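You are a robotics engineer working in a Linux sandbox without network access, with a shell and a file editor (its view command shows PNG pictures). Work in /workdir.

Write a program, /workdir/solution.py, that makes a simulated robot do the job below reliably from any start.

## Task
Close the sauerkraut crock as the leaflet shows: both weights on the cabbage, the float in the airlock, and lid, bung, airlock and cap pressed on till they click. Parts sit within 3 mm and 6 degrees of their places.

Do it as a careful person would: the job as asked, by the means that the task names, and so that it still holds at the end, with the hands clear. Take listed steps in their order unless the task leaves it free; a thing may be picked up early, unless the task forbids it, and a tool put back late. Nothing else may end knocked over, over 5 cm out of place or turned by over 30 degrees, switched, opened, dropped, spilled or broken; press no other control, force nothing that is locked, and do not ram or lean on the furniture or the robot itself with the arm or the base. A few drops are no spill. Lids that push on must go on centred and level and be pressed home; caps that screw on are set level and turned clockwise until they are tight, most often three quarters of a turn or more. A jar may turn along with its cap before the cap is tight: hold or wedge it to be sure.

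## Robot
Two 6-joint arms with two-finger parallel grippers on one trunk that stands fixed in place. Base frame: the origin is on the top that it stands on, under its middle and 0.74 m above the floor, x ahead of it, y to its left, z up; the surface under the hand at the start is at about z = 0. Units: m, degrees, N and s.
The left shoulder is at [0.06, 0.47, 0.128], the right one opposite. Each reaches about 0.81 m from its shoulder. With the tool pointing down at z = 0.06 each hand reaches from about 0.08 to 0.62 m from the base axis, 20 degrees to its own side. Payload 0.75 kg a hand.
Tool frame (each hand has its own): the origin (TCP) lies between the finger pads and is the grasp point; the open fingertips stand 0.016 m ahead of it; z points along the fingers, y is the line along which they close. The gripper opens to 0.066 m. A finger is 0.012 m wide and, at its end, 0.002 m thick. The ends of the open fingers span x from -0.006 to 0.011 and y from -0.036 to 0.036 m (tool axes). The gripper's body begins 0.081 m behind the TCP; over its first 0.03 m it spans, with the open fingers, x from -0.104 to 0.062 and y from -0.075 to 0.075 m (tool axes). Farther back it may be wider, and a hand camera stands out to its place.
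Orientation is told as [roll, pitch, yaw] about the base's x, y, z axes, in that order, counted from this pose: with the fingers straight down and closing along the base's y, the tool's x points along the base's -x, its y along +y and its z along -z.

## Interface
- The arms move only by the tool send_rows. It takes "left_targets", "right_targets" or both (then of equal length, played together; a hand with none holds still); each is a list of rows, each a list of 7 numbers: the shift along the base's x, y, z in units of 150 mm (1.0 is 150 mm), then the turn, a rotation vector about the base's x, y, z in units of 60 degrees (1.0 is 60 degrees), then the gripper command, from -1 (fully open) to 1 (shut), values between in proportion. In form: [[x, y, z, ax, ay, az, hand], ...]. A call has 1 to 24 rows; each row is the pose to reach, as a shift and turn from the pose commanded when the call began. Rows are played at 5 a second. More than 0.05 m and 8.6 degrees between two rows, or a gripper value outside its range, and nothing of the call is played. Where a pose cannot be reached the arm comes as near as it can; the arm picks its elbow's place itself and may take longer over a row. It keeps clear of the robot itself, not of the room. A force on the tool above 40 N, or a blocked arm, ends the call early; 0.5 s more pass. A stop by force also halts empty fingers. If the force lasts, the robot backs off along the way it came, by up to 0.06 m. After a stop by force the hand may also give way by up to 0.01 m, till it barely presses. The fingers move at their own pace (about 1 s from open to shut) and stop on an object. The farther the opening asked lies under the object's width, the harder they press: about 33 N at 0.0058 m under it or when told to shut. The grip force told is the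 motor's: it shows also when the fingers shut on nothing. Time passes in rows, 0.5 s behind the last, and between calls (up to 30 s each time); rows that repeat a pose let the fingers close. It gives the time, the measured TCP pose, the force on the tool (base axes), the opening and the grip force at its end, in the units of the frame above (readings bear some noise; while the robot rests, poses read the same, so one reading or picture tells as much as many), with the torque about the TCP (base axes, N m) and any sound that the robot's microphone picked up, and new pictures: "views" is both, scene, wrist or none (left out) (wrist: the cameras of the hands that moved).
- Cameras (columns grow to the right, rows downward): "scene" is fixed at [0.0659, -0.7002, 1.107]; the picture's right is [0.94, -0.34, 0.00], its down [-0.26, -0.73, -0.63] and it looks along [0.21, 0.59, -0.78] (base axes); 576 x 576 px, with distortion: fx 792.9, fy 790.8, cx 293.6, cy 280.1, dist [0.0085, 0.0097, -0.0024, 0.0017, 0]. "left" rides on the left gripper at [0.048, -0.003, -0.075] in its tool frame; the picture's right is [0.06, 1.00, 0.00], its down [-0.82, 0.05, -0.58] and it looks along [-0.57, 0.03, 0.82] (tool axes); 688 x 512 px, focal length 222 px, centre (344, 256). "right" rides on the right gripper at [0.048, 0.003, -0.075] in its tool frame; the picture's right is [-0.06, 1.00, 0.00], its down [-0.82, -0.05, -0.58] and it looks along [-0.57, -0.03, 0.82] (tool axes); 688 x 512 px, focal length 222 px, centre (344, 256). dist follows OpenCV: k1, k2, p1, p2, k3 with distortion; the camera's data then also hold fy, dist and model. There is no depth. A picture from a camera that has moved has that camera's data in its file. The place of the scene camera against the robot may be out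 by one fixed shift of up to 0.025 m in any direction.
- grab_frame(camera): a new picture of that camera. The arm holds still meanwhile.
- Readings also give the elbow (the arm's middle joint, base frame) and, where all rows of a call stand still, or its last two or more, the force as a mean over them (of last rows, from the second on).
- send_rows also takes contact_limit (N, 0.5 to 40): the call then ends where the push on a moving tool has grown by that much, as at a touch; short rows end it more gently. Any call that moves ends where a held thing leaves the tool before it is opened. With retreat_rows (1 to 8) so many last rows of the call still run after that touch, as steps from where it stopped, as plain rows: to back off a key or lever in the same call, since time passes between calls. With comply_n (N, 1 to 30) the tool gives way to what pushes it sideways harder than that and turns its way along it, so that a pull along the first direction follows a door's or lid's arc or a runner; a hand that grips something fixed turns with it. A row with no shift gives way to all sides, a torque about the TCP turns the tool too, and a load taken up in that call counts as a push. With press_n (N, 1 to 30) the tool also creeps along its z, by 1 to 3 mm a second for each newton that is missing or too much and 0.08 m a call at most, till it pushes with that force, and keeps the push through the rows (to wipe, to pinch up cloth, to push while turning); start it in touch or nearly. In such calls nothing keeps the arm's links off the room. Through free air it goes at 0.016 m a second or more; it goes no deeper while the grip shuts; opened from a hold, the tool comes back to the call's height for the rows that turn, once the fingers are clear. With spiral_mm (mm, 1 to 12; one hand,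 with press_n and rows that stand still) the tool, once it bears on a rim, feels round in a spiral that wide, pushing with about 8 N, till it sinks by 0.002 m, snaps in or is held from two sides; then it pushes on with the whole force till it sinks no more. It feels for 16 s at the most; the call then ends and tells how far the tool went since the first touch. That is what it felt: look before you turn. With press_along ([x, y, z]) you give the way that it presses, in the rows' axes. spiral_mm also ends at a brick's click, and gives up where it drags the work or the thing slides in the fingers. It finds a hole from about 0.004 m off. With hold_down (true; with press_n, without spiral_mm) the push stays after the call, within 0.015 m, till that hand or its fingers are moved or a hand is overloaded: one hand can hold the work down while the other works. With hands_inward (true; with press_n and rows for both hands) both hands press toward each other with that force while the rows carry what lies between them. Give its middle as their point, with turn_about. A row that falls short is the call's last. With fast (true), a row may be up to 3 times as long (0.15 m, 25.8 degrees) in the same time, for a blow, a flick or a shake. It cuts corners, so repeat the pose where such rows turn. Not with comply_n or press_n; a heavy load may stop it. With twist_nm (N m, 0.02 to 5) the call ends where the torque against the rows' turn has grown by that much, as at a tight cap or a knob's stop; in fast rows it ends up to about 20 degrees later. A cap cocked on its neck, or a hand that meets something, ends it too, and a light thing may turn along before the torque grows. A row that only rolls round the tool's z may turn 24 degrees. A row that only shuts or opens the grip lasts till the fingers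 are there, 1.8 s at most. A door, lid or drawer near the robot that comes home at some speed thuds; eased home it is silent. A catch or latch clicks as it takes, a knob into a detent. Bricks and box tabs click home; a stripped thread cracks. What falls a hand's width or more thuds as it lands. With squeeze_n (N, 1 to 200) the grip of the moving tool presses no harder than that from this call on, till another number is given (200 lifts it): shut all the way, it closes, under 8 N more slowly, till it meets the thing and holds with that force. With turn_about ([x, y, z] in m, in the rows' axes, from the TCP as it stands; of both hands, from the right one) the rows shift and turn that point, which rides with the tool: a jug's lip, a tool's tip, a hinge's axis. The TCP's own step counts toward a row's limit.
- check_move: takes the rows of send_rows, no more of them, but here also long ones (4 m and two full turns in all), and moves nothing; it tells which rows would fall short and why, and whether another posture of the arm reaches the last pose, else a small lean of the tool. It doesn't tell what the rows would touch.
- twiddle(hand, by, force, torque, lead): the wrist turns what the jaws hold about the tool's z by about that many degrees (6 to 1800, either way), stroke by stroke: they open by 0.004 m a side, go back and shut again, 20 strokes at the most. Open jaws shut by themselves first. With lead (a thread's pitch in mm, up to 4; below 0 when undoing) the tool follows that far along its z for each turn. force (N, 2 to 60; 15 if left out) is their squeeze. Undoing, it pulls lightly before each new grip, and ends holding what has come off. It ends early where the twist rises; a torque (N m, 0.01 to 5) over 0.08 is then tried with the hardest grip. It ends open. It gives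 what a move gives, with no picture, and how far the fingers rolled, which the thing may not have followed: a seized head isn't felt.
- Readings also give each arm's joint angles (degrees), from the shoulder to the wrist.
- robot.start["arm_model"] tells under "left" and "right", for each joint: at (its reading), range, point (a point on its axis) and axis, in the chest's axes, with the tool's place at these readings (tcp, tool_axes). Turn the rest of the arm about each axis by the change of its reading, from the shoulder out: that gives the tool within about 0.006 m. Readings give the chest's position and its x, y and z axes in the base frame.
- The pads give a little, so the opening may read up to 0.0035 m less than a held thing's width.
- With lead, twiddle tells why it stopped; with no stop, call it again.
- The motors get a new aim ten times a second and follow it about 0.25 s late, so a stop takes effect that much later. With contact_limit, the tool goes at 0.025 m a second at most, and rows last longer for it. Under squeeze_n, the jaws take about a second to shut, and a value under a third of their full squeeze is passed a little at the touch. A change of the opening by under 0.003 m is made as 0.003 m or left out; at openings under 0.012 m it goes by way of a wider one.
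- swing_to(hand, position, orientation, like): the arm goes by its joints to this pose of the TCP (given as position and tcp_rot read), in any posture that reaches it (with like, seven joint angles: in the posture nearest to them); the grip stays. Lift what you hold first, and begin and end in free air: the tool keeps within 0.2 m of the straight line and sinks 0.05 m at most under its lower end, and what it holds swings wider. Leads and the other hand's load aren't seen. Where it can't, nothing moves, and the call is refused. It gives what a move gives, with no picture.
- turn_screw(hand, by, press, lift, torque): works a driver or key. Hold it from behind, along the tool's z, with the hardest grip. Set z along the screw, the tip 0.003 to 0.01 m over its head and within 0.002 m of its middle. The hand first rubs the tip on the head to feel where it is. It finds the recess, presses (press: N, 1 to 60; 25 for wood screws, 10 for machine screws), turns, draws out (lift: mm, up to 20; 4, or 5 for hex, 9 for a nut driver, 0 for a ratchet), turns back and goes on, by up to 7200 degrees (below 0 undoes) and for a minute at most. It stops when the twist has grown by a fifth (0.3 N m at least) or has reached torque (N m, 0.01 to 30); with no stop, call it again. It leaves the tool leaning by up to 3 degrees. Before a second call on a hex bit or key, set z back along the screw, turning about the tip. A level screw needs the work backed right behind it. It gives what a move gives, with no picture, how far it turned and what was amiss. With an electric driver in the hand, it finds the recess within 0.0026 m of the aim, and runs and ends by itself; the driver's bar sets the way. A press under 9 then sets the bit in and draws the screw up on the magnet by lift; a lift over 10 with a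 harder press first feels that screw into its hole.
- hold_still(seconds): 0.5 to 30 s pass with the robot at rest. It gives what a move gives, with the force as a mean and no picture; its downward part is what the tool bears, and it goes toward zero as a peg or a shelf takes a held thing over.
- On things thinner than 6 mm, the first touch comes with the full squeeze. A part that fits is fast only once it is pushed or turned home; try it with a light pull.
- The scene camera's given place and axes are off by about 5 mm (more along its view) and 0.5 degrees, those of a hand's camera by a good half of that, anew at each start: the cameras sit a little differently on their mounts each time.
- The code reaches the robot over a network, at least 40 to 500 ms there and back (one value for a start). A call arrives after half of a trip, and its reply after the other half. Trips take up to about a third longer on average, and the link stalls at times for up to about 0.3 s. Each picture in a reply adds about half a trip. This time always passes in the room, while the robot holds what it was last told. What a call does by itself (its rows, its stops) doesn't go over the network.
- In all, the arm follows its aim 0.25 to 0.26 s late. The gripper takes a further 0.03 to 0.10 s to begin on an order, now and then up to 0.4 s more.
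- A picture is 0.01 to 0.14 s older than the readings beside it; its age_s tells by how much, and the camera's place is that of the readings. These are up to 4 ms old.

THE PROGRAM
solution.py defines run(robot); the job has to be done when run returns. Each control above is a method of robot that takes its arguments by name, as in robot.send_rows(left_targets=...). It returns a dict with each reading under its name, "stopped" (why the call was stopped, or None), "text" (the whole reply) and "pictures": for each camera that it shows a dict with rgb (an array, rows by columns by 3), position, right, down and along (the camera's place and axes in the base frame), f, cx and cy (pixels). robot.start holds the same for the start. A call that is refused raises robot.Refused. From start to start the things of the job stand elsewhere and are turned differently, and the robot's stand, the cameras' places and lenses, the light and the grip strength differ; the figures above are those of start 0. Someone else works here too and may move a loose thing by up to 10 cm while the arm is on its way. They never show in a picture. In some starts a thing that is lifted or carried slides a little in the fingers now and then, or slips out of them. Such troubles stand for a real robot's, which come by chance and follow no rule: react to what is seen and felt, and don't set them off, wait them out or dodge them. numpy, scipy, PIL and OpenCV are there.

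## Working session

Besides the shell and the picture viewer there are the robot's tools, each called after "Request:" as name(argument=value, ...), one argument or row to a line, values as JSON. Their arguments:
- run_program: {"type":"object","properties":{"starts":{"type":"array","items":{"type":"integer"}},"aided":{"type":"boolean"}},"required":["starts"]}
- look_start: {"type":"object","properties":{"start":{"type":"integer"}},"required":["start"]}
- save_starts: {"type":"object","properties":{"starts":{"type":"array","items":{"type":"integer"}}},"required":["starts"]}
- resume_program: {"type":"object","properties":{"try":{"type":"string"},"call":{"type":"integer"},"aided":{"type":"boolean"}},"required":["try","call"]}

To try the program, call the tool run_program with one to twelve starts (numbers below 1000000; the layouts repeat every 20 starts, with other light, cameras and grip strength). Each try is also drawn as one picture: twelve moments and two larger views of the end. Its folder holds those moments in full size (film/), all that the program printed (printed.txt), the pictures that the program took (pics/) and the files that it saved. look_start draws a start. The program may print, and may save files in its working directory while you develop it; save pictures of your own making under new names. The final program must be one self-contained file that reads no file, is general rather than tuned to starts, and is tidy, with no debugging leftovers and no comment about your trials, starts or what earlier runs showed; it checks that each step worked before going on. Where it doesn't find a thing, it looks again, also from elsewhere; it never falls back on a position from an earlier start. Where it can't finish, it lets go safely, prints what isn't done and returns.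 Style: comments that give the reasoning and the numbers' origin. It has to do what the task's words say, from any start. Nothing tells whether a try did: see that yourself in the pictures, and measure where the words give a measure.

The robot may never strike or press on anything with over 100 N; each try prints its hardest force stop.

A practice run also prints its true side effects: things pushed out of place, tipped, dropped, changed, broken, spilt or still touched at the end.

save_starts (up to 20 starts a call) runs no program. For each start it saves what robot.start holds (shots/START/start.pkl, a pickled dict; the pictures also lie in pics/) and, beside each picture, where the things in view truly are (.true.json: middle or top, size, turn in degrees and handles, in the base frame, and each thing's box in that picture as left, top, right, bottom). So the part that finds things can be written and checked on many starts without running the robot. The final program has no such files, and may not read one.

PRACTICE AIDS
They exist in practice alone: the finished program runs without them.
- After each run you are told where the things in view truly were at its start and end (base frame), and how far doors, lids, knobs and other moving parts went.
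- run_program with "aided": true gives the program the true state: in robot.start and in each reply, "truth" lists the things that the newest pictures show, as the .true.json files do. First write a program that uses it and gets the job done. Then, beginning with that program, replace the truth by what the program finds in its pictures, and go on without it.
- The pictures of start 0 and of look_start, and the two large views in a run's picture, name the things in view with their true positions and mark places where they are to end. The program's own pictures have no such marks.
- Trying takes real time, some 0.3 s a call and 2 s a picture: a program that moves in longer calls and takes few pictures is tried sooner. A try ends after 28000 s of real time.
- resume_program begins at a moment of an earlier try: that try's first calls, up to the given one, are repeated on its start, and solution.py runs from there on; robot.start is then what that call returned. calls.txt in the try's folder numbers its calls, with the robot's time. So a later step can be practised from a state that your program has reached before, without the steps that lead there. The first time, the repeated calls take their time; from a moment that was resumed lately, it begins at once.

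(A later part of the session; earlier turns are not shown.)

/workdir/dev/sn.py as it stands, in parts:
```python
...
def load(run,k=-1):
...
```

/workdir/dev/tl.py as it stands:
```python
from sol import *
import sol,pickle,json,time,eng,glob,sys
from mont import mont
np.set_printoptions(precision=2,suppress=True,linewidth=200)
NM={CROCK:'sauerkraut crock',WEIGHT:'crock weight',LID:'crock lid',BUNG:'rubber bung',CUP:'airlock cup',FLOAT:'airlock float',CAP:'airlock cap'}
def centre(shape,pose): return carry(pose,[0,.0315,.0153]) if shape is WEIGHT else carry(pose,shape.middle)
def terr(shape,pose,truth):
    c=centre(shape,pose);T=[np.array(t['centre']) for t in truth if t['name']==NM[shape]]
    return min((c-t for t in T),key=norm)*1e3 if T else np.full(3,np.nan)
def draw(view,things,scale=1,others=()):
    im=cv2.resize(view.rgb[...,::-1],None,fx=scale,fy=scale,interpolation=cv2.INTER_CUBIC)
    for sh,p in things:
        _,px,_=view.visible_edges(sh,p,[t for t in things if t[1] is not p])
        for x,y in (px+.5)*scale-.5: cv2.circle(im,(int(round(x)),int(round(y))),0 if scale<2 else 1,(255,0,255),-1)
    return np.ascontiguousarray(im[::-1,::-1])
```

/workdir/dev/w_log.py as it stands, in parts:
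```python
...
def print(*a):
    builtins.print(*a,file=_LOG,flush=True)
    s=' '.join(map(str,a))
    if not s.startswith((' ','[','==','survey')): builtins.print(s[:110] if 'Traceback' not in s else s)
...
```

View /workdir/tmp/m.png

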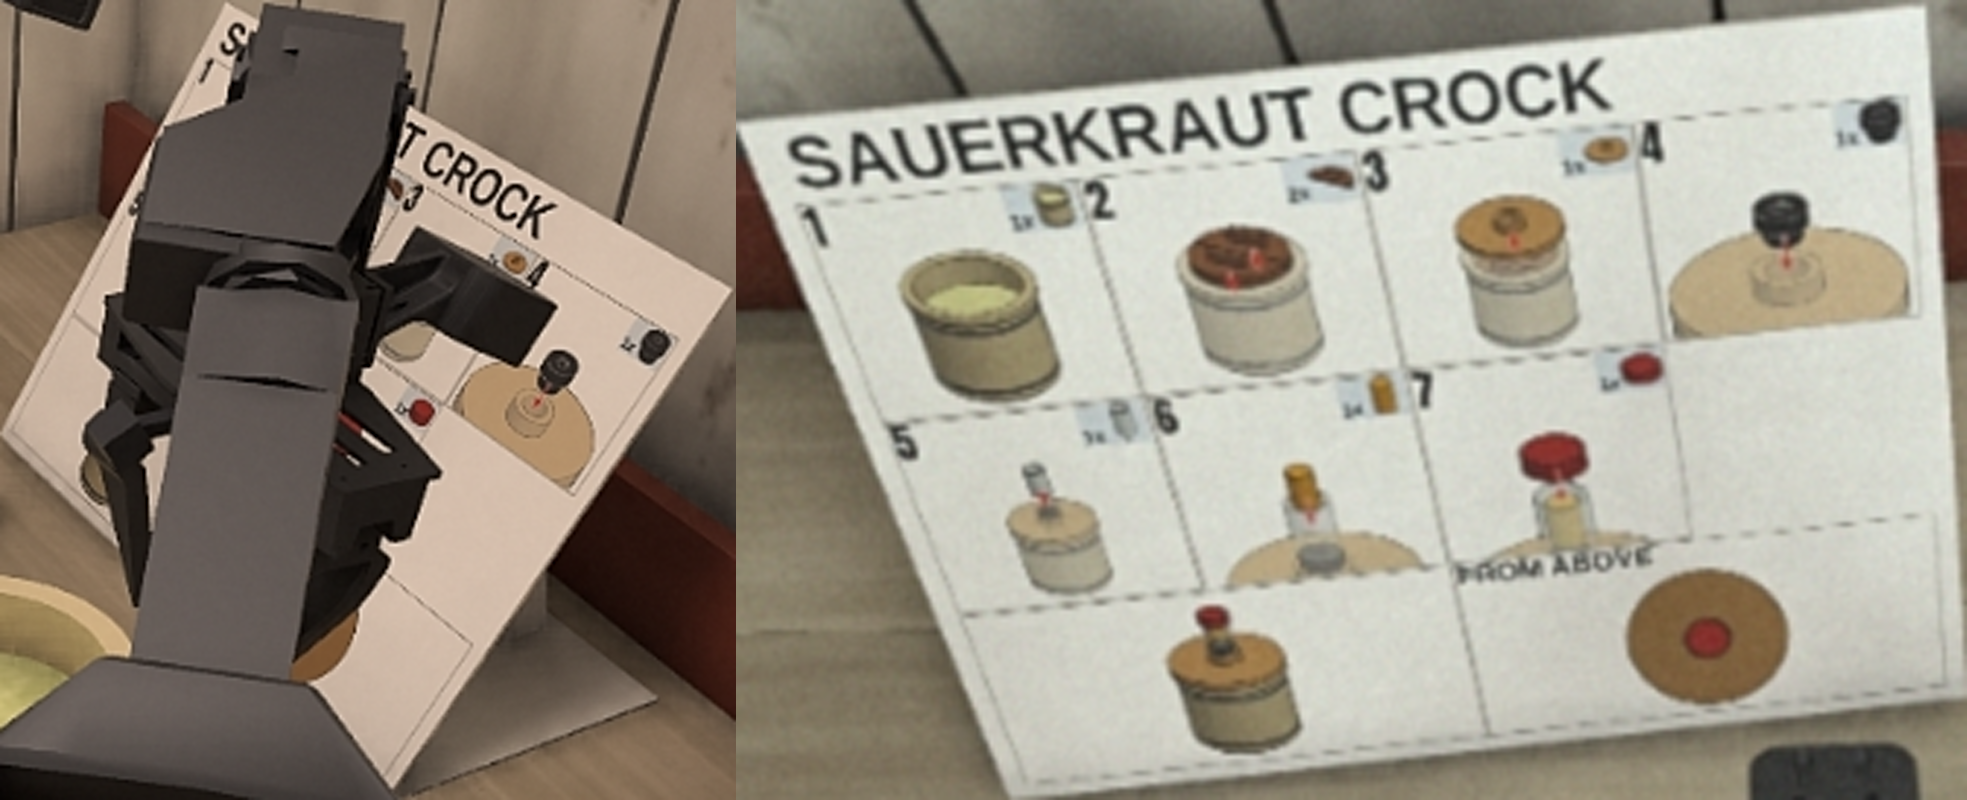

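Request:
run_program(
  starts=[368,369,370,371,372,373,374,375,376,377,378,379],
  aided=true,
)

```text
start 368: the program ran to its end; ended at 638 s after 373 calls; force stops 0; side effects: none; picture: runs/028_start368/film.png
truly, at the start (base frame, m): sauerkraut crock middle [0.384, 0.288, 0.068], turned 9.0 degrees; crock weight middle [0.404, 0.476, 0.016], turned -137.0 degrees; crock weight middle [0.422, 0.037, 0.016], turned 179.0 degrees; airlock float middle [0.186, 0.329, 0.018], turned 172.0 degrees; crock lid middle [0.271, -0.227, 0.018], turned 114.0 degrees; rubber bung middle [0.31, 0.11, 0.013], turned 156.0 degrees; airlock cup middle [0.649, -0.094, 0.019], turned -128.0 degrees; airlock cap middle [0.482, -0.25, 0.008], turned -82.0 degrees; leaflet middle [0.661, 0.323, 0.133], turned -92.0 degrees
truly, at the end (base frame, m): sauerkraut crock middle [0.384, 0.288, 0.068], turned 9.0 degrees; crock lid middle [0.384, 0.288, 0.145], turned 44.0 degrees; rubber bung middle [0.384, 0.288, 0.162], turned 176.0 degrees; airlock cup middle [0.384, 0.288, 0.192], turned 148.0 degrees; airlock cap middle [0.384, 0.288, 0.226], turned 145.0 degrees; leaflet middle [0.661, 0.323, 0.133], turned -92.0 degrees; canning jar middle [0.7, -0.52, 0.083], turned -77.0 degrees
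aside airlock
aside cap
The crock is closed.
END MB 199 cpu 50 t 638.3 calls 374

start 369: the program ran to its end; ended at 614 s after 346 calls; force stops 0; side effects: none; picture: runs/028_start369/film.png
truly, at the start (base frame, m): sauerkraut crock middle [0.342, 0.058, 0.068], turned -137.0 degrees; crock weight middle [0.422, 0.485, 0.016], turned 19.0 degrees; crock weight middle [0.433, 0.272, 0.016], turned 138.0 degrees; airlock float middle [0.243, 0.302, 0.018], turned 48.0 degrees; crock lid middle [0.205, -0.252, 0.018], turned -166.0 degrees; rubber bung middle [0.3, 0.303, 0.013], turned 153.0 degrees; airlock cup middle [0.544, -0.005, 0.019], turned 177.0 degrees; airlock cap middle [0.478, -0.235, 0.008], turned -173.0 degrees
truly, at the end (base frame, m): sauerkraut crock middle [0.342, 0.058, 0.068], turned -137.0 degrees; airlock float middle [0.343, 0.058, 0.207], turned 38.0 degrees; crock lid middle [0.342, 0.058, 0.145], turned 37.0 degrees; rubber bung middle [0.342, 0.058, 0.162], turned 125.0 degrees; airlock cup middle [0.342, 0.058, 0.192], turned -166.0 degrees; airlock cap middle [0.342, 0.058, 0.226], turned -33.0 degrees; canning jar middle [0.7, -0.52, 0.083], turned -77.0 degrees; leaflet middle [0.709, 0.335, 0.133], turned -89.0 degrees
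aside airlock
The crock is closed.
END MB 197 cpu 44 t 614.3 calls 347

start 370: the program ran to its end; ended at 520 s after 307 calls; force stops 0; side effects: none; picture: runs/028_start370/film.png
truly, at the start (base frame, m): sauerkraut crock middle [0.266, 0.075, 0.068], turned 145.0 degrees; crock weight middle [0.175, 0.305, 0.016], turned -144.0 degrees; crock weight middle [0.398, 0.267, 0.016], turned 142.0 degrees; airlock float middle [0.459, 0.384, 0.018], turned -153.0 degrees; crock lid middle [0.223, -0.205, 0.018], turned -164.0 degrees; rubber bung middle [0.395, 0.412, 0.013], turned 153.0 degrees; airlock cup middle [0.504, 0.038, 0.019], turned 60.0 degrees; airlock cap middle [0.474, -0.21, 0.008], turned 110.0 degrees; leaflet middle [0.615, 0.376, 0.133], turned -91.0 degrees
truly, at the end (base frame, m): sauerkraut crock middle [0.266, 0.074, 0.068], turned 145.0 degrees; airlock float middle [0.265, 0.073, 0.207], turned 126.0 degrees; crock lid middle [0.266, 0.074, 0.145], turned -155.0 degrees; rubber bung middle [0.266, 0.074, 0.162], turned 94.0 degrees; airlock cup middle [0.266, 0.074, 0.192], turned -110.0 degrees; airlock cap middle [0.266, 0.074, 0.226], turned 150.0 degrees; leaflet middle [0.615, 0.376, 0.133], turned -91.0 degrees; canning jar middle [0.65, -0.52, 0.083], turned -77.0 degrees; mason jar middle [0.662, -0.4, 0.063], turned -88.0 degrees; mason jar middle [0.65, -0.29, 0.063], turned -99.0 degrees
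The crock is closed.
END MB 198 cpu 36 t 519.8 calls 308

start 371: the program ran to its end; ended at 569 s after 341 calls; force stops 0; side effects: none; picture: runs/028_start371/film.png
truly, at the start (base frame, m): sauerkraut crock middle [0.31, -0.018, 0.068], turned -110.0 degrees; crock weight middle [0.267, 0.32, 0.016], turned -46.0 degrees; crock weight middle [0.397, 0.183, 0.016], turned 85.0 degrees; airlock float middle [0.546, 0.096, 0.018], turned 75.0 degrees; crock lid middle [0.286, -0.238, 0.018], turned -178.0 degrees; rubber bung middle [0.402, 0.483, 0.013], turned 152.0 degrees; airlock cup middle [0.681, -0.159, 0.019], turned 68.0 degrees; airlock cap middle [0.424, -0.185, 0.008], turned 15.0 degrees; leaflet middle [0.684, 0.322, 0.133], turned -89.0 degrees
truly, at the end (base frame, m): sauerkraut crock middle [0.31, -0.018, 0.068], turned -110.0 degrees; airlock float middle [0.311, -0.017, 0.207], turned 43.0 degrees; crock lid middle [0.31, -0.018, 0.145], turned -157.0 degrees; rubber bung middle [0.31, -0.018, 0.162], turned 82.0 degrees; airlock cup middle [0.31, -0.018, 0.192], turned -166.0 degrees; airlock cap middle [0.31, -0.018, 0.226], turned 26.0 degrees; leaflet middle [0.684, 0.322, 0.133], turned -89.0 degrees; canning jar middle [0.7, -0.52, 0.083], turned -77.0 degrees
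aside airlock
The crock is closed.
END MB 199 cpu 45 t 569.4 calls 342

start 372: the program ran to its end; ended at 1225 s after 572 calls; force stops 0; side effects: none; picture: runs/028_start372/film.png
truly, at the start (base frame, m): sauerkraut crock middle [0.292, -0.023, 0.068], turned -146.0 degrees; crock weight middle [0.33, 0.489, 0.016], turned 134.0 degrees; crock weight middle [0.334, 0.156, 0.016], turned 1.0 degrees; airlock float middle [0.277, 0.24, 0.018], turned 54.0 degrees; crock lid middle [0.359, -0.287, 0.018], turned -162.0 degrees; rubber bung middle [0.168, 0.226, 0.013], turned -88.0 degrees; airlock cup middle [0.604, -0.077, 0.019], turned 32.0 degrees; airlock cap middle [0.54, -0.238, 0.008], turned -66.0 degrees; leaflet middle [0.602, 0.244, 0.133], turned -100.0 degrees; mason jar middle [0.65, -0.29, 0.063], turned -99.0 degrees
truly, at the end (base frame, m): sauerkraut crock middle [0.292, -0.023, 0.068], turned -146.0 degrees; crock weight middle [0.265, -0.038, 0.114], turned 120.0 degrees; crock weight middle [0.32, -0.006, 0.114], turned -60.0 degrees; crock lid middle [0.198, 0.13, 0.064], turned 62.0 degrees; airlock cup middle [0.177, 0.161, 0.037], turned 42.0 degrees; airlock cap middle [0.54, -0.238, 0.008], turned -66.0 degrees; canning jar middle [0.65, -0.52, 0.083], turned -77.0 degrees; leaflet middle [0.602, 0.244, 0.133], turned -100.0 degrees; mason jar middle [0.662, -0.4, 0.063], turned -88.0 degrees; mason jar middle [0.65, -0.29, 0.063], turned -99.0 degrees
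Setback: the float isn't where it was
Setback: the float is nowhere to be seen
Setback: the float isn't where it was
Setback: the float is nowhere to be seen
Setback: the float is nowhere to be seen
Setback: the float is nowhere to be seen
Setback: the float is nowhere to be seen
Setback: the float is nowhere to be seen
Not done: float, cap.
END MB 273 cpu 67 t 1224.6 calls 573

start 373: the program ran to its end; ended at 655 s after 323 calls; force stops 0; side effects: none; picture: runs/028_start373/film.png
truly, at the start (base frame, m): sauerkraut crock middle [0.22, -0.06, 0.068], turned -90.0 degrees; crock weight middle [0.081, 0.132, 0.016], turned -70.0 degrees; crock weight middle [0.258, 0.114, 0.016], turned -30.0 degrees; airlock float middle [0.065, 0.306, 0.018], turned -50.0 degrees; crock lid middle [0.298, -0.463, 0.018], turned -44.0 degrees; rubber bung middle [0.211, 0.254, 0.013], turned 100.0 degrees; airlock cup middle [0.096, -0.118, 0.019], turned 83.0 degrees; airlock cap middle [0.372, -0.035, 0.008], turned -136.0 degrees; mason jar middle [0.55, -0.39, 0.063], turned -99.0 degrees; mason jar middle [0.562, -0.5, 0.063], turned -88.0 degrees; leaflet middle [0.531, 0.193, 0.133], turned -88.0 degrees; canning jar middle [0.55, -0.62, 0.083], turned -77.0 degrees
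truly, at the end (base frame, m): sauerkraut crock middle [0.22, -0.06, 0.068], turned -90.0 degrees; airlock float middle [0.219, -0.058, 0.207], turned 176.0 degrees; crock lid middle [0.22, -0.06, 0.145], turned 23.0 degrees; rubber bung middle [0.22, -0.06, 0.162], turned -65.0 degrees; airlock cup middle [0.22, -0.06, 0.192], turned -120.0 degrees; airlock cap middle [0.22, -0.06, 0.226], turned -96.0 degrees; mason jar middle [0.55, -0.39, 0.063], turned -99.0 degrees; mason jar middle [0.562, -0.5, 0.063], turned -88.0 degrees; canning jar middle [0.55, -0.62, 0.083], turned -77.0 degrees; leaflet middle [0.531, 0.193, 0.133], turned -88.0 degrees
The crock is closed.
END MB 198 cpu 35 t 654.6 calls 324

start 374: the program ran to its end; ended at 589 s after 322 calls; force stops 0; side effects: none; picture: runs/028_start374/film.png
truly, at the start (base frame, m): sauerkraut crock middle [0.182, -0.097, 0.068], turned -19.0 degrees; crock weight middle [0.366, -0.053, 0.016], turned 20.0 degrees; crock weight middle [0.396, 0.081, 0.016], turned -100.0 degrees; crock lid middle [0.293, -0.337, 0.018], turned 53.0 degrees; rubber bung middle [0.243, 0.126, 0.013], turned 48.0 degrees; airlock cup middle [0.517, -0.256, 0.019], turned -90.0 degrees; airlock cap middle [0.512, -0.126, 0.008], turned -64.0 degrees; mason jar middle [0.6, -0.39, 0.063], turned -99.0 degrees
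truly, at the end (base frame, m): sauerkraut crock middle [0.182, -0.097, 0.068], turned -19.0 degrees; airlock float middle [0.181, -0.098, 0.207], turned 38.0 degrees; crock lid middle [0.182, -0.097, 0.145], turned 102.0 degrees; rubber bung middle [0.182, -0.097, 0.162], turned 38.0 degrees; airlock cup middle [0.182, -0.097, 0.192], turned -106.0 degrees; airlock cap middle [0.182, -0.097, 0.226], turned 7.0 degrees; mason jar middle [0.6, -0.39, 0.063], turned -99.0 degrees; mason jar middle [0.612, -0.5, 0.063], turned -88.0 degrees; canning jar middle [0.6, -0.62, 0.083], turned -77.0 degrees; leaflet middle [0.575, 0.145, 0.133], turned -88.0 degrees
Setback: the float isn't where it was
The crock is closed.
END MB 209 cpu 38 t 588.9 calls 323

start 375: the program ran to its end; ended at 568 s after 325 calls; force stops 0; side effects: none; picture: runs/028_start375/film.png
truly, at the start (base frame, m): sauerkraut crock middle [0.32, 0.044, 0.068], turned -84.0 degrees; crock weight middle [0.321, 0.39, 0.016], turned -3.0 degrees; crock weight middle [0.372, 0.215, 0.016], turned -60.0 degrees; airlock float middle [0.496, 0.128, 0.018], turned -54.0 degrees; crock lid middle [0.192, -0.219, 0.018], turned 115.0 degrees; rubber bung middle [0.466, 0.339, 0.013], turned -65.0 degrees; airlock cup middle [0.182, 0.065, 0.019], turned -112.0 degrees; airlock cap middle [0.498, -0.186, 0.008], turned 134.0 degrees; leaflet middle [0.633, 0.208, 0.133], turned -88.0 degrees; mason jar middle [0.65, -0.29, 0.063], turned -99.0 degrees
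truly, at the end (base frame, m): sauerkraut crock middle [0.32, 0.044, 0.068], turned -84.0 degrees; airlock float middle [0.32, 0.044, 0.207], turned -60.0 degrees; crock lid middle [0.32, 0.044, 0.145], turned 115.0 degrees; rubber bung middle [0.32, 0.044, 0.162], turned -104.0 degrees; airlock cup middle [0.32, 0.044, 0.192], turned 97.0 degrees; airlock cap middle [0.32, 0.044, 0.226], turned 154.0 degrees; canning jar middle [0.65, -0.52, 0.083], turned -77.0 degrees; mason jar middle [0.662, -0.4, 0.063], turned -88.0 degrees; mason jar middle [0.65, -0.29, 0.063], turned -99.0 degrees; leaflet middle [0.633, 0.208, 0.133], turned -88.0 degrees
aside airlock
Setback: the left arm was stopped: stopped in row 5 (left hand): the held thing left the tool; the commanded p
The crock is closed.
END MB 205 cpu 48 t 567.5 calls 326

start 376: the program ran to its end; ended at 578 s after 344 calls; force stops 0; side effects: none; picture: runs/028_start376/film.png
truly, at the start (base frame, m): sauerkraut crock middle [0.308, -0.076, 0.068], turned 48.0 degrees; crock weight middle [0.326, 0.115, 0.016], turned 81.0 degrees; crock weight middle [0.284, 0.344, 0.016], turned 135.0 degrees; airlock float middle [0.219, 0.12, 0.018], turned 76.0 degrees; crock lid middle [0.182, -0.307, 0.018], turned -76.0 degrees; rubber bung middle [0.489, 0.121, 0.013], turned -71.0 degrees; airlock cup middle [0.586, -0.195, 0.019], turned -137.0 degrees; airlock cap middle [0.421, -0.282, 0.008], turned -17.0 degrees
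truly, at the end (base frame, m): sauerkraut crock middle [0.308, -0.076, 0.068], turned 48.0 degrees; crock lid middle [0.308, -0.076, 0.145], turned -75.0 degrees; rubber bung middle [0.308, -0.076, 0.162], turned -102.0 degrees; airlock cup middle [0.308, -0.076, 0.192], turned -131.0 degrees; airlock cap middle [0.308, -0.076, 0.226], turned 5.0 degrees
aside airlock
The crock is closed.
END MB 198 cpu 45 t 578.2 calls 345

start 377: the program ran to its end; ended at 565 s after 322 calls; force stops 0; side effects: none; picture: runs/028_start377/film.png
truly, at the start (base frame, m): sauerkraut crock middle [0.478, -0.013, 0.068], turned -19.0 degrees; crock weight middle [0.178, 0.296, 0.016], turned -121.0 degrees; crock weight middle [0.225, 0.461, 0.016], turned 108.0 degrees; airlock float middle [0.277, 0.185, 0.018], turned 140.0 degrees; crock lid middle [0.206, -0.224, 0.018], turned -100.0 degrees; rubber bung middle [0.325, 0.363, 0.013], turned 177.0 degrees; airlock cup middle [0.245, -0.034, 0.019], turned 130.0 degrees; airlock cap middle [0.456, -0.19, 0.008], turned -120.0 degrees; leaflet middle [0.528, 0.406, 0.133], turned -85.0 degrees; mason jar middle [0.6, -0.29, 0.063], turned -99.0 degrees
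truly, at the end (base frame, m): sauerkraut crock middle [0.478, -0.013, 0.068], turned -19.0 degrees; crock lid middle [0.478, -0.013, 0.145], turned 90.0 degrees; rubber bung middle [0.478, -0.013, 0.162], turned 6.0 degrees; airlock cup middle [0.478, -0.013, 0.192], turned -138.0 degrees; airlock cap middle [0.478, -0.013, 0.226], turned 170.0 degrees; leaflet middle [0.528, 0.406, 0.133], turned -85.0 degrees; canning jar middle [0.6, -0.52, 0.083], turned -77.0 degrees; mason jar middle [0.612, -0.4, 0.063], turned -88.0 degrees; mason jar middle [0.6, -0.29, 0.063], turned -99.0 degrees
The crock is closed.
END MB 197 cpu 33 t 565.0 calls 323

start 378: the program ran to its end; ended at 707 s after 348 calls; force stops 0; side effects: none; picture: runs/028_start378/film.png
truly, at the start (base frame, m): sauerkraut crock middle [0.414, 0.117, 0.068], turned -14.0 degrees; crock weight middle [0.188, 0.153, 0.016], turned 126.0 degrees; crock weight middle [0.375, 0.315, 0.016], turned 37.0 degrees; airlock float middle [0.511, 0.379, 0.018], turned -77.0 degrees; crock lid middle [0.362, -0.13, 0.018], turned 159.0 degrees; rubber bung middle [0.398, 0.465, 0.013], turned -126.0 degrees; airlock cup middle [0.588, 0.031, 0.019], turned 69.0 degrees; airlock cap middle [0.555, -0.124, 0.008], turned 139.0 degrees
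truly, at the end (base frame, m): sauerkraut crock middle [0.414, 0.116, 0.068], turned -14.0 degrees; airlock float middle [0.412, 0.115, 0.207], turned -107.0 degrees; crock lid middle [0.413, 0.115, 0.145], turned 179.0 degrees; rubber bung middle [0.413, 0.115, 0.162], turned -167.0 degrees; airlock cup middle [0.413, 0.115, 0.192], turned 107.0 degrees; airlock cap middle [0.413, 0.115, 0.226], turned 99.0 degrees; leaflet middle [0.68, 0.353, 0.133], turned -85.0 degrees; canning jar middle [0.7, -0.47, 0.083], turned -77.0 degrees
aside airlock
Setback: the airlock isn't where it was
The crock is closed.
END MB 205 cpu 47 t 707.1 calls 349

start 379: the program ran to its end; ended at 668 s after 339 calls; force stops 0; side effects: none; picture: runs/028_start379/film.png
truly, at the start (base frame, m): sauerkraut crock middle [0.359, -0.086, 0.068], turned 178.0 degrees; crock weight middle [0.307, 0.186, 0.016], turned 15.0 degrees; crock weight middle [0.318, 0.377, 0.016], turned 97.0 degrees; airlock float middle [0.475, 0.044, 0.018], turned 157.0 degrees; crock lid middle [0.332, -0.366, 0.018], turned 175.0 degrees; rubber bung middle [0.512, 0.288, 0.013], turned 81.0 degrees; airlock cup middle [0.613, -0.219, 0.019], turned 136.0 degrees; airlock cap middle [0.546, -0.35, 0.008], turned -137.0 degrees; mason jar middle [0.7, -0.39, 0.063], turned -99.0 degrees; leaflet middle [0.684, 0.18, 0.133], turned -91.0 degrees
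truly, at the end (base frame, m): sauerkraut crock middle [0.359, -0.086, 0.068], turned 178.0 degrees; airlock float middle [0.359, -0.086, 0.207], turned -160.0 degrees; crock lid middle [0.359, -0.086, 0.145], turned -154.0 degrees; rubber bung middle [0.359, -0.086, 0.162], turned 146.0 degrees; airlock cup middle [0.359, -0.086, 0.192], turned -129.0 degrees; airlock cap middle [0.359, -0.086, 0.226], turned -117.0 degrees
aside airlock
The crock is closed.
END MB 198 cpu 45 t 668.3 calls 340
```

```bash
cd /workdir/runs/028_start372; cat printed.txt | tail -20; grep -n "take lid" detail.txt; sed -n '/take lid/,$p' detail.txt | cut -c1-250 | head -120
```

```text
Setback: the float isn't where it was
Setback: the float is nowhere to be seen
Setback: the float isn't where it was
Setback: the float is nowhere to be seen
Setback: the float is nowhere to be seen
Setback: the float is nowhere to be seen
Setback: the float is nowhere to be seen
Setback: the float is nowhere to be seen
Not done: float, cap.
END MB 273 cpu 67 t 1224.6 calls 573
38:== take lid right  0.6 lean 10 at [ 361. -287.   19.] to [294. -23. 127.]
== take lid right  0.6 lean 10 at [ 361. -287.   19.] to [294. -23. 127.]
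[109] t212 look r gap 65.9 | lid err[2.3 0.1 0.7] tilt 0.3/0 sup 0.95
[111] t214 look r gap 65.9 | lid err[2.2 0.1 0.7] tilt 0.3/0 sup 0.92
   lower 0.3 from [-1.5 -0.3 30.4] via [-0.5  0.5 20.7] [-0.1  0.3 12.3] [0.4 0.7 4.3] [-0.3 -0.4  0.3] ang [-0.1 -0.2  0. ] F[1.6 0.6 3.2]
[119] t224 look r gap 45.0 | held lid err[ 2.1 -0.4  0.4] tilt 0.6/0 sup 0.93 slid [ 0.  0. -0.]mm [ 0.  -0.1  0. ]deg
== insert lid at 127.1 q [ 63.  24.  70.  -0.  77. -12.] lean 10
[122] t230 look r gap 45.0 | crock err[ 2.6  0.3 -0.4] tilt 0.3/0 sup 0.86 | held lid err[ 2.4  0.2 -1.2] tilt 0.3/1 sup 0.95 slid [-0. -0.  0.]mm [-0. -0.  0.]deg
[124] t234 look r gap 45.0 | held lid err[1.9 0.4 0.4] tilt 0.2/0 sup 0.95 slid [ 0.1  0.  -0. ]mm [ 0.   0.1 -0. ]deg
   lower -1.5 from [-1.3  0.1 33.3] via [-0.3 -0.9 27.7] [ 0.  -0.3 20.4] [-0.3  0.6  9.1] [0.5 0.2 7.2] [0.3 0.2 1.9] [-0.2 -1.2 -2. ] [-0.6 -1.  -1.8] [ 0.1  0.2 -1.5] ang [ 0.2  0.1 -0.1] F[ 2.6  5.5 -1.9]
[133] t243 look r gap 45.0 | held lid err[ 2.6 -0.3 -0.4] tilt 0.2/0 sup 0.94 slid [-0. -0.  0.]mm [-0.  0. -0.]deg
   lower 0.7 from [ 0.3  0.4 11. ] via [1.  1.2 7.8] [0.5 0.  0.7] ang [ 0.4  0.  -0.2] F[ 5.8 10.2  0.2]
   lower 1.5 from [0.5 0.1 3.2] via [-0.3 -0.6  1.9] [-0.2 -0.7  2.1] [0.6 0.4 1.5] ang [ 0.8 -0.2 -0.1] F[4.2 8.2 0.8]
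     press [-0.1 -0.1 -0.1]mm [ 0.1 -0.  -0. ]deg F[4.2 6.4 4.5] gap 45.0
     press [-0.3 -0.7 -0.3]mm [ 0.1 -0.   0.1]deg F[0.8 1.9 5.2] gap 44.8
     press [-0.4 -0.7 -0.4]mm [0.2 0.  0.1]deg F[ 1.   2.4 10.1] gap 44.8
     press [-0.5 -0.8 -0.5]mm [0.2 0.  0.1]deg F[ 1.9  2.4 14.2] gap 44.8
     press [-0.6 -0.7 -0.7]mm [0.3 0.  0.1]deg F[ 2.3  5.1 18.6] gap 44.8
  [145] send_rows: None ['heard: snap']
     press [-0.3 -0.5 -2. ]mm [ 0.2  0.1 -0.1]deg F[ 0.6 -0.3 19.5] gap 44.8
     press [-0.5 -0.5 -2.3]mm [ 0.2  0.2 -0.1]deg F[ 0.9  1.4 -4.4] gap 44.8
[150] t266 look r gap 65.9 | crock err[ 2.9  0.4 -0.3] tilt 0.2/0 sup 0.9
== take bung left  1.7 lean 23 at [172. 227.  13.] to [295. -23. 149.]
[154] t277 look l gap 59.9 | bung err[ 4.   0.8 -0.3] tilt 0.2/0 sup 0.97
[156] t279 look l gap 59.9 | bung err[ 3.9  0.8 -0.2] tilt 0.2/0 sup 0.91
   lower 0.7 from [ 0.3  1.7 29.4] via [ 0.4  1.  20.5] [-1.   1.5 11.3] [-0.8  0.9  2.6] [-0.7 -0.2  0.7] ang [0.1 0.2 0. ] F[-0.6 -1.4  3.1]
[164] t290 look l gap 34.8 | held bung err[ 3.7  0.  -0.8] tilt 0.3/0 sup 0.84 slid [ 0.  -0.1 -0.1]mm [-0.  -0.1 -0. ]deg
== insert bung at 149.3 q [-65.  22.  70.   1.  67.  -5.] lean 22
[167] t298 look l gap 34.8 | crock err[ 2.6  0.8 -0.2] tilt 0.3/0 sup 0.89 | held bung err[ 2.1 -0.7 -0.6] tilt 0.3/0 sup 0.76 slid [ 0.1  0.  -0. ]mm [-0.1  0.   0. ]deg
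   lower -1.6 from [ 1.2 -0.5 36.2] via [ 0.3  0.7 24.1] [ 0.5  0.3 20.5] [ 0.5  0.5 11.6] [0.1 0.5 3.4] [0.2 0.2 1. ] [ 0.3 -0.2 -1.6] ang [0.  0.8 0. ] F[ 4.4 -9.5  2.2]
[174] t306 look l gap 35.5 | crock err[ 2.6  0.7 -0.3] tilt 0.4/0 sup 0.95 | held bung err[1.9 0.1 0.3] tilt 0.9/1 sup 0.81 slid [-0.5  0.7  0.7]mm [ 0.   0.1 -0. ]deg
   lower 0.1 from [-0.4  0.4 17.5] via [-1.9 -1.1 16.6] [-0.9 -0.1  6.4] [-0.7  0.   2.5] [-0.2  0.2  0.1] ang [ 0.3 -0.1  0.1] F[ 4.4 -8.8  2.7]
   lower 1.5 from [-0.2  0.2  2.6] via [ 0.2 -0.2  1.4] [ 0.3 -0.3  1.4] [ 0.3 -0.5  1.5] ang [-0.2 -0.3  0. ] F[ 4.1 -8.4  4.2]
     press [ 0.1  0.1 -0.1]mm [ 0. -0. -0.]deg F[ 0.4 -1.4  3. ] gap 35.0
     press [ 0.1  0.1 -0.1]mm [-0.   0.   0.1]deg F[ 2.3 -4.8  9.8] gap 35.0
     press [ 0.1  0.2 -0.2]mm [-0.   0.   0.1]deg F[ 3.  -6.1 15.1] gap 35.0
     press [ 0.2  0.2 -0.2]mm [-0.   0.   0.1]deg F[ 0.4 -0.1 15.1] gap 35.0
     press [ 0.2  0.3 -0.3]mm [-0.   0.   0.2]deg F[ 1.6  1.3 18.4] gap 35.0
     press [ 0.2  0.3 -0.4]mm [-0.1  0.1  0.2]deg F[ 1.1 -2.1 24.3] gap 35.0
  [189] send_rows: None ['heard: snap']
     press [ 0.5 -0.1 -1.5]mm [-0.   0.1  0.2]deg F[ 1.9 -2.  26.2] gap 35.0
     press [ 0.2 -0.5 -1.4]mm [0.1 0.2 0.2]deg F[ 2.8 -3.8  1.4] gap 35.0
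[194] t333 look l gap 65.9 | crock err[ 2.6  0.7 -0.4] tilt 0.2/0 sup 0.94
== take airlock right  2.9 lean 38 at [608. -77.  20.] to [294. -22. 153.]
[198] t346 look r gap 54.0 | airlock err[ 3.8 -0.4  0.7] tilt 90.0/90 sup 0.92
[200] t348 look r gap 54.0 | airlock err[ 3.5 -0.5  0.9] tilt 90.0/90 sup 0.91
   lower -1.0 from [ 1.2 -1.3 29.1] via [ 0.4 -2.3 21.3] [-0.4 -1.4  5.7] [-0.3  0.2  2.2] [1.2 1.8 3.1] [ 1.2 -0.1  1. ] [ 0.2 -0.3 -1. ] ang [-0.4  0.  -0.1] F[3.6 1.2 0.8]
[210] t360 look r gap 36.3 | held airlock err[ 2.  -1.   3.1] tilt 90.3/90 sup 0.90 slid [-0.3 -0.2  0.1]mm [-0.1  0.1  0. ]deg
== insert airlock at 153.1 q [ 59.  -0. 109.  25.  21. 145.] lean 53
[213] t371 look r gap 36.1 | crock err[ 2.5  0.6 -0.4] tilt 0.3/0 sup 0.8 | held airlock err[ 1.2 -0.4  0.5] tilt 0.3/0 sup 0.86 slid [ 0.6  0.  -0.6]mm [ 0.  -0.1 -0. ]deg
   lower -0.2 from [-0.6 -2.  29.9] via [-1.3  0.4 23.8] [-0.8 -1.  15. ] [0.4 0.3 5.3] [0.3 0.9 2.5] [ 0.2  0.2 -0.2] ang [-0.5 -0.   0. ] F[0.3 0.3 2.6]
[219] t378 look r gap 36.1 | crock err[ 2.5  0.7 -0.4] tilt 0.2/0 sup 0.75 | held airlock err[2.3 0.4 0.2] tilt 0.4/1 sup 0.93 slid [ 0.1 -0.1 -0. ]mm [-0.1 -0.1  0. ]deg
   lower -0.7 from [ 0.3  0.4 18.6] via [-0.4  0.3 12.3] [-0.1 -0.2  5.6] [ 0.5 -0.2  2. ] [ 0.1 -0.6 -0.7] ang [-0.5 -0.  -0.4] F[1.7 0.8 2.8]
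   lower 2.3 from [ 0.1 -0.6  9.3] via [-0.2 -0.5  7.1] [ 0.4 -0.1  3.5] [0.5 0.2 2.3] [0.7 0.9 2.3] [0.6 1.1 2.3] ang [ 0.1 -0.6 -0.1] F[-1.5 -0.6  4.8]
     press [-0.  -0.  -0.2]mm [-0.3 -0.1 -0.2]deg F[-2.  -3.6  9.9] gap 35.7
     press [-0.1  0.  -0.3]mm [-0.4 -0.3  0.1]deg F[-1.3  0.  14. ] gap 35.7
     press [-0.3 -0.1 -0.4]mm [-0.4 -0.4  0.3]deg F[ 2.4  1.9 19. ] gap 35.7
  [233] send_rows: None ['heard: snap']
     press [-0.2 -0.5 -1.1]mm [-0.7 -0.3 -0. ]deg F[-1.2 -3.2 21.7] gap 35.7
     press [-0.1 -0.6 -1.1]mm [-0.5 -0.1  0.5]deg F[-3.9 -6.6  7.2] gap 35.7
[238] t403 look r gap 65.7 | crock err[ 2.7  1.  -0.4] tilt 0.2/0 sup 0.88
== take float left  2.7 lean 29 at [281. 240.  18.] to [294. -22. 206.]
[243] t420 look l gap 50.0 | float err[ 4.  -0.  -0.4] tilt 0.6/0 sup 0.91
[245] t422 look l gap 50.0 | float err[ 4.  -0.1 -0.3] tilt 0.6/0 sup 0.9
   lower -2.0 from [ 2.6  0.7 28.6] via [ 1.1  1.6 22.2] [ 0.9  0.4 12.9] [ 0.1 -1.1  3.7] [-0.9  0.7  0. ] [-1.   0.7 -0.3] [-0.1  0.4 -2. ] ang [-0.2 -0.4 -0. ] F[ 2.  -2.4  2.1]
[255] t435 look l gap 22.0 | held float err[3.5 0.5 1.4] tilt 0.9/0 sup 0.87 slid [0. 0. 0.]mm [-0.  0.  0.]deg
== insert float at 206.1 q [-69.  18.  67.  13.  69. 149.] lean 30
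[259] t449 look l gap 22.0 | crock err[ 2.6  0.9 -0.4] tilt 0.3/0 sup 1.0 | held float err[0.6 1.1 2.1] tilt 0.0/3 sup 0.96 slid [-0.2  0.1 -0.4]mm [-0. -0. -0.]deg
   lower 0.5 from [-1.   1.  33.1] via [-0.4  1.5 27.3] [-0.1 -0.1 18.5] [-0.7  0.2  8. ] [-0.3 -1.1  2.5] [-0.4 -0.7  0.5] ang [0.8 0.4 0. ] F[  4.1 -11.4   5.1]
[265] t456 look l gap 22.0 | crock err[ 2.5  0.8 -0.5] tilt 0.4/0 sup 0.97 | held float err[0.2 0.7 2.2] tilt 0.9/2 sup 0.91 slid [ 0.1  0.  -0.3]mm [-0.  0.  0.]deg
   lower 0.2 from [-0.4 -1.1 19.3] via [ 1.4  0.4 12.7] [0.1 2.  6.1] [-0.   0.3  3.7] [-0.2 -0.4  0.2] ang [0.3 0.2 0.1] F[ 4.  -8.6  3.3]
   lower -0.9 from [-0.3 -0.4 12.2] via [-0.6 -0.4  3.1] [ 0.1 -0.   3. ] [-0.1 -0.2 -0.9] ang [ 0.6  0.2 -0.1] F[  4.  -10.8   3.8]
  [274] send_rows: None ['heard: pop']
[276] t476 look l gap 65.9 | float err[ 13.7  19.  -38.1] tilt 0.0/14 sup None
Setback: the float isn't where it was
  [289] send_rows: None ['heard: thud']
Setback: the float is nowhere to be seen
   found [322..361] float askew [ 468. -504.  272.] err[ 301.8 -683.6  254. ] tilt 17.5/120
   sits float False [ 168.3 -483.2   65.9]mm [-4.5 16.9  0.5]deg
== take float right  2.4 lean 13 at [ 468. -504.  272.] to [294. -22. 206.]
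[364] t698 look r gap 49.8 | float err[ 301.8 -683.6  254. ] tilt 17.5/120 sup None
Setback: the float isn't where it was
Setback: the float is nowhere to be seen
Setback: the float is nowhere to be seen
Setback: the float is nowhere to be seen
Setback: the float is nowhere to be seen
Setback: the float is nowhere to be seen
Not done: float, cap.
END MB 273 cpu 67 t 1224.6 calls 573
```

View /workdir/runs/028_start372/film.png

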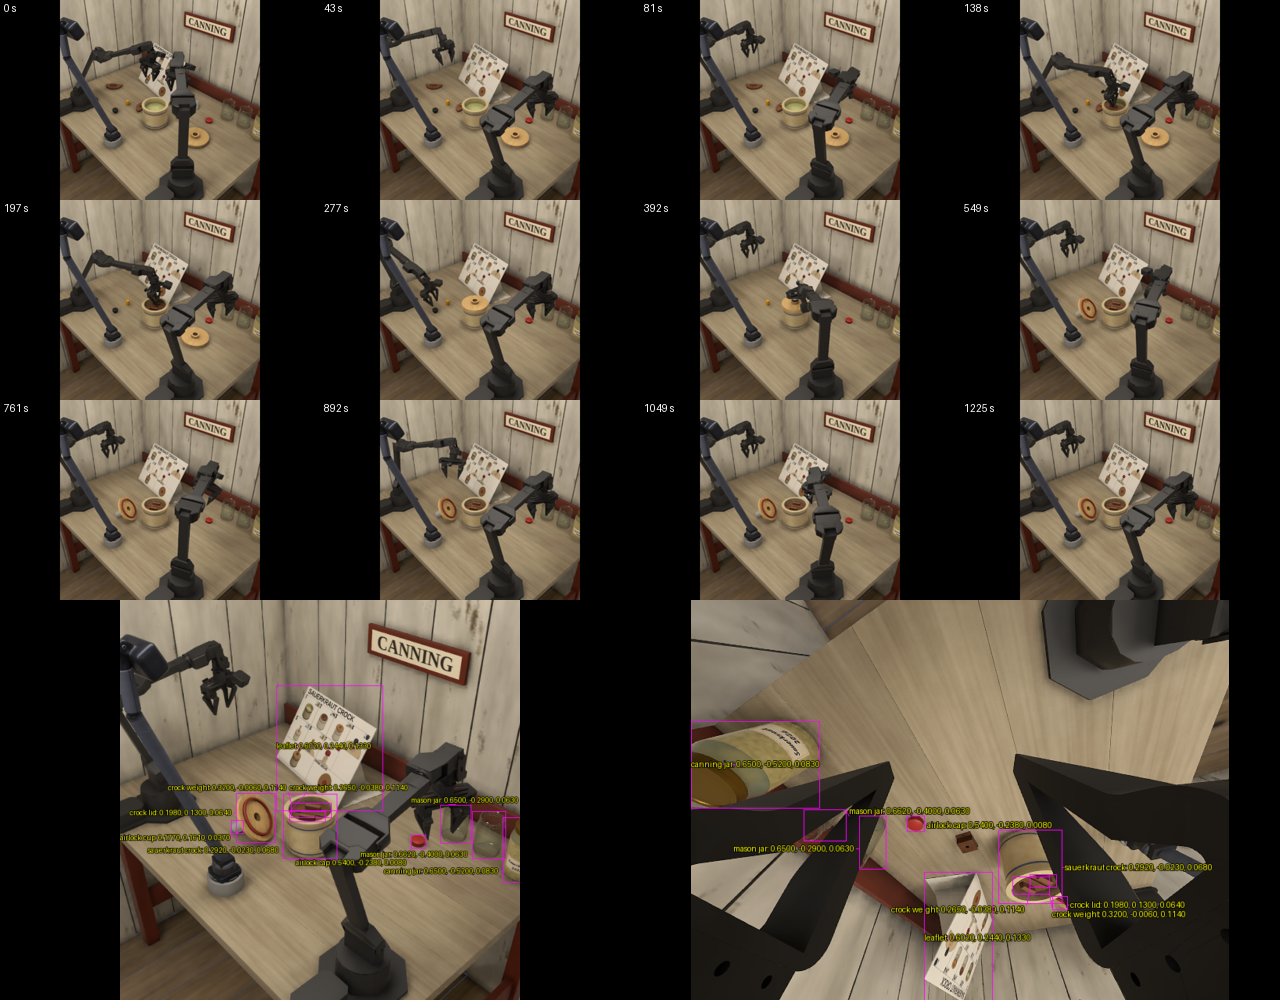

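```bash
cd /workdir/dev; cat > u9.py <<'E'
import pickle,sys,glob,numpy as np
L=pickle.load(open(glob.glob(f'/workdir/runs/{sys.argv[1]}*')[0]+'/log.pkl','rb'));s=sys.argv[4]
for i in range(int(sys.argv[2]),int(sys.argv[3])):
    n,kw,d=L[i];rows=kw.get(s+'_targets')
    print(i,n,len(rows) if rows else '',np.round(rows[-1],2).tolist() if rows else '',d.get(s+'_position'),d.get(s+'_tcp_rot'),d.get(s+'_force'),d.get(s+'_finger_gap'),d.get(s+'_grasp_force'),[l for l in d['text'].split('\n') if 'heard' in l],
      [(t['name'][-5:],t['centre'],t['tilt']) for t in d.get('truth',[]) if d['pictures'] and t['name'][-3:] in('oat','cup','lid')])
E
python u9.py 028_start372 254 292 left; python ov.py 028_start372 265,276,278 3 1.0
```

```text
254 send_rows 9 [0.02, -0.01, 0.38, -0.02, -0.02, 0.0, 1.0] [0.2826, 0.2357, 0.0876] [-1.8, 30.3, -50.7] [-1.0, 0.7, -3.6] 0.022 10.1 [] []
255 grab_frame   None None None None None [] [('float', [0.278, 0.239, 0.065], 0), ('k lid', [0.292, -0.023, 0.145], 0), ('k cup', [0.292, -0.023, 0.192], 0)]
256 send_rows 24 [0.29, -0.61, 1.41, -0.39, -0.19, -0.73, 1.0] [0.3309, 0.1413, 0.3052] [1.2, 4.2, -93.3] [-6.0, 8.2, -7.3] 0.022 9.5 [] []
257 send_rows 24 [-0.25, -0.96, 0.15, 0.17, -0.45, -1.92, 1.0] [0.2941, -0.0029, 0.3236] [4.6, 25.5, 149.7] [-4.0, 11.0, -8.2] 0.022 10.3 [] []
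258 send_rows 11 [-0.05, -0.04, -0.07, 0.01, -0.07, -0.13, 1.0] [0.2872, -0.0132, 0.3045] [0.8, 28.0, 139.2] [4.7, -11.7, 6.0] 0.022 9.7 [] []
259 grab_frame   None None None None None [] [('float', [0.292, -0.022, 0.286], 3), ('k lid', [0.292, -0.023, 0.145], 0), ('k cup', [0.292, -0.023, 0.192], 0)]
260 send_rows 3 [0.01, -0.01, -0.06, 0.01, 0.0, 0.0, 1.0] [0.2876, -0.0128, 0.2985] [0.6, 27.9, 139.2] [3.2, -7.6, 2.6] 0.022 9.5 [] []
261 send_rows 3 [0.0, -0.01, -0.06, 0.0, 0.0, 0.0, 1.0] [0.288, -0.0144, 0.2897] [0.4, 27.7, 139.0] [3.8, -9.2, 5.3] 0.022 9.9 [] []
262 send_rows 3 [0.0, -0.0, -0.06, 0.0, 0.0, 0.0, 1.0] [0.2876, -0.0142, 0.2793] [0.4, 27.2, 139.4] [4.7, -11.4, 5.0] 0.022 10.0 [] []
263 send_rows 3 [0.0, -0.0, -0.04, -0.0, -0.0, -0.0, 1.0] [0.288, -0.0154, 0.2737] [0.4, 27.2, 139.3] [4.9, -11.0, 4.0] 0.022 9.6 [] []
264 send_rows 3 [0.0, 0.01, -0.02, -0.0, -0.0, 0.0, 1.0] [0.2879, -0.015, 0.2717] [0.4, 27.2, 139.3] [4.1, -11.4, 5.1] 0.022 9.7 [] []
265 grab_frame   None None None None None [] [('float', [0.293, -0.024, 0.253], 2), ('k lid', [0.292, -0.023, 0.145], 0), ('k cup', [0.292, -0.023, 0.192], 0)]
266 send_rows 3 [0.0, 0.01, -0.05, 0.0, -0.0, 0.0, 1.0] [0.2893, -0.0138, 0.265] [-0.1, 27.6, 139.0] [4.0, -11.4, 4.3] 0.022 9.7 [] []
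267 send_rows 3 [-0.01, -0.0, -0.05, -0.0, 0.0, 0.0, 1.0] [0.2882, -0.0121, 0.2584] [0.0, 27.4, 139.1] [2.7, -11.0, 3.5] 0.022 10.2 [] []
268 send_rows 3 [-0.0, -0.01, -0.03, -0.0, 0.0, 0.0, 1.0] [0.2881, -0.0134, 0.256] [0.5, 27.7, 139.6] [3.2, -9.0, 4.4] 0.022 9.7 [] []
269 send_rows 3 [0.0, -0.0, -0.02, -0.0, -0.0, -0.0, 1.0] [0.288, -0.014, 0.2525] [0.7, 27.7, 139.7] [4.0, -8.6, 3.3] 0.022 10.2 [] []
270 send_rows 3 [0.0, 0.0, -0.05, 0.0, -0.0, -0.0, 1.0] [0.2878, -0.014, 0.2434] [0.6, 27.4, 139.7] [5.5, -9.6, 3.4] 0.022 9.7 [] []
271 send_rows 3 [0.0, 0.0, -0.01, -0.0, -0.0, -0.0, 1.0] [0.2884, -0.0137, 0.2433] [0.4, 27.5, 139.6] [3.2, -8.1, 2.4] 0.022 9.9 [] []
272 send_rows 3 [-0.0, 0.0, -0.02, -0.0, -0.0, -0.0, 1.0] [0.2882, -0.0138, 0.2394] [0.4, 27.5, 139.4] [4.0, -10.8, 3.8] 0.022 9.2 [] []
273 send_rows 5 [0.0, 0.0, 0.0, 0.0, 0.0, 0.0, 0.0] [0.2881, -0.0138, 0.2396] [0.2, 27.6, 139.3] [0.1, -1.5, -0.2] 0.0276 0.1 [] []
274 send_rows 7 [0.01, -0.04, 0.26, 0.01, 0.0, -0.01, 0.0] [0.29, -0.0158, 0.2816] [0.2, 27.3, 139.2] [-5.1, 10.8, -8.8] 0.0331 0.1 ['heard: pop'] []
275 send_rows 5 [0.0, 0.0, 0.0, 0.0, 0.0, 0.0, -1.0] [0.2901, -0.0156, 0.2812] [0.1, 27.3, 139.2] [0.8, -1.0, -1.6] 0.0659 0.0 [] []
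276 grab_frame   None None None None None [] [('float', [0.28, -0.041, 0.245], 14), ('k lid', [0.272, -0.056, 0.185], 14), ('k cup', [0.277, -0.046, 0.23], 14)]
277 send_rows 3 [0.0, 0.0, 0.0, 0.0, 0.0, 0.0, -1.0] [0.2901, -0.0155, 0.2806] [0.0, 27.2, 139.2] [0.6, -0.7, -1.2] 0.0659 0.0 [] []
278 send_rows 2 [0.0, 0.0, -0.01, 0.0, -0.0, 0.0, -1.0] [0.2896, -0.0149, 0.2806] [-0.2, 26.8, 139.3] [-4.3, 11.3, -8.1] 0.0659 0.1 [] []
279 send_rows 5 [0.0, 0.0, 0.0, 0.0, 0.0, 0.0, -1.0] [0.2896, -0.0151, 0.2808] [-0.2, 26.9, 139.2] [-3.2, 10.7, -8.6] 0.0659 0.0 [] []
280 send_rows 24 [0.42, 2.77, 0.06, -0.29, 0.5, 2.04, -1.0] [0.3553, 0.399, 0.2978] [3.1, 1.2, -94.9] [6.4, -1.3, 1.9] 0.0659 0.2 [] []
281 send_rows 10 [-0.25, 0.32, -0.04, -0.03, 0.08, 0.39, -1.0] [0.3168, 0.4477, 0.2918] [-1.3, 0.0, -71.5] [5.1, -0.5, 0.9] 0.0659 0.1 [] []
282 send_rows   [0.3164, 0.4479, 0.2915] [-1.4, 0.0, -71.4] [4.4, -0.5, -0.5] 0.0659 0.2 [] []
283 grab_frame   None None None None None [] [('float', [0.34, 0.448, 0.253], 26), ('k lid', [0.361, 0.428, 0.198], 26), ('k cup', [0.347, 0.442, 0.24], 26)]
284 send_rows   [0.316, 0.448, 0.2914] [-1.4, 0.0, -71.3] [4.1, -0.9, -0.7] 0.0659 0.1 [] []
285 grab_frame   None None None None None [] [('float', [0.34, 0.448, 0.252], 26), ('k lid', [0.362, 0.429, 0.197], 26), ('k cup', [0.347, 0.443, 0.239], 26)]
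286 send_rows   [0.3157, 0.4481, 0.2913] [-1.5, 0.0, -71.3] [1.6, -0.4, -1.3] 0.0659 0.1 [] []
287 send_rows 17 [-0.51, -2.39, -0.07, -0.28, 0.04, 0.92, -1.0] [0.2377, 0.0928, 0.277] [-12.0, -8.4, -14.4] [-2.0, 6.9, -7.0] 0.0659 0.0 [] []
288 grab_frame   None None None None None [] [('float', [0.258, 0.101, 0.237], 33), ('k lid', [0.293, 0.096, 0.186], 32), ('k cup', [0.268, 0.1, 0.225], 33)]
289 send_rows 23 [0.01, 0.05, 0.02, 0.15, -0.45, -1.59, -1.0] [0.2388, 0.0953, 0.2765] [10.4, -11.1, -115.8] [2.0, -3.3, -0.1] 0.0659 0.0 ['heard: thud'] []
290 grab_frame   None None None None None [] [('float', [0.167, 0.177, 0.028], 123), ('k lid', [0.197, 0.127, 0.066], 124), ('k cup', [0.177, 0.16, 0.04], 124)]
291 send_rows 16 [0.5, 2.33, 0.04, 0.19, 0.2, 0.72, -1.0] [0.3145, 0.4451, 0.2925] [-0.8, -1.5, -71.5] [5.2, -0.4, 3.8] 0.0659 0.2 [] []Traceback (most recent call last):
  File "/workdir/dev/ov.py", line 20, in <module>
    else: im=cv2.resize(list(L[i][2]['pictures'].values())[0]['rgb'][::-1,::-1,::-1],None,fx=sc,fy=sc,interpolation=cv2.INTER_CUBIC)
                        ~~~~~~~~~~~~~~~~~~~~~~~~~~~~~~~~~~^^^
IndexError: list index out of range
```

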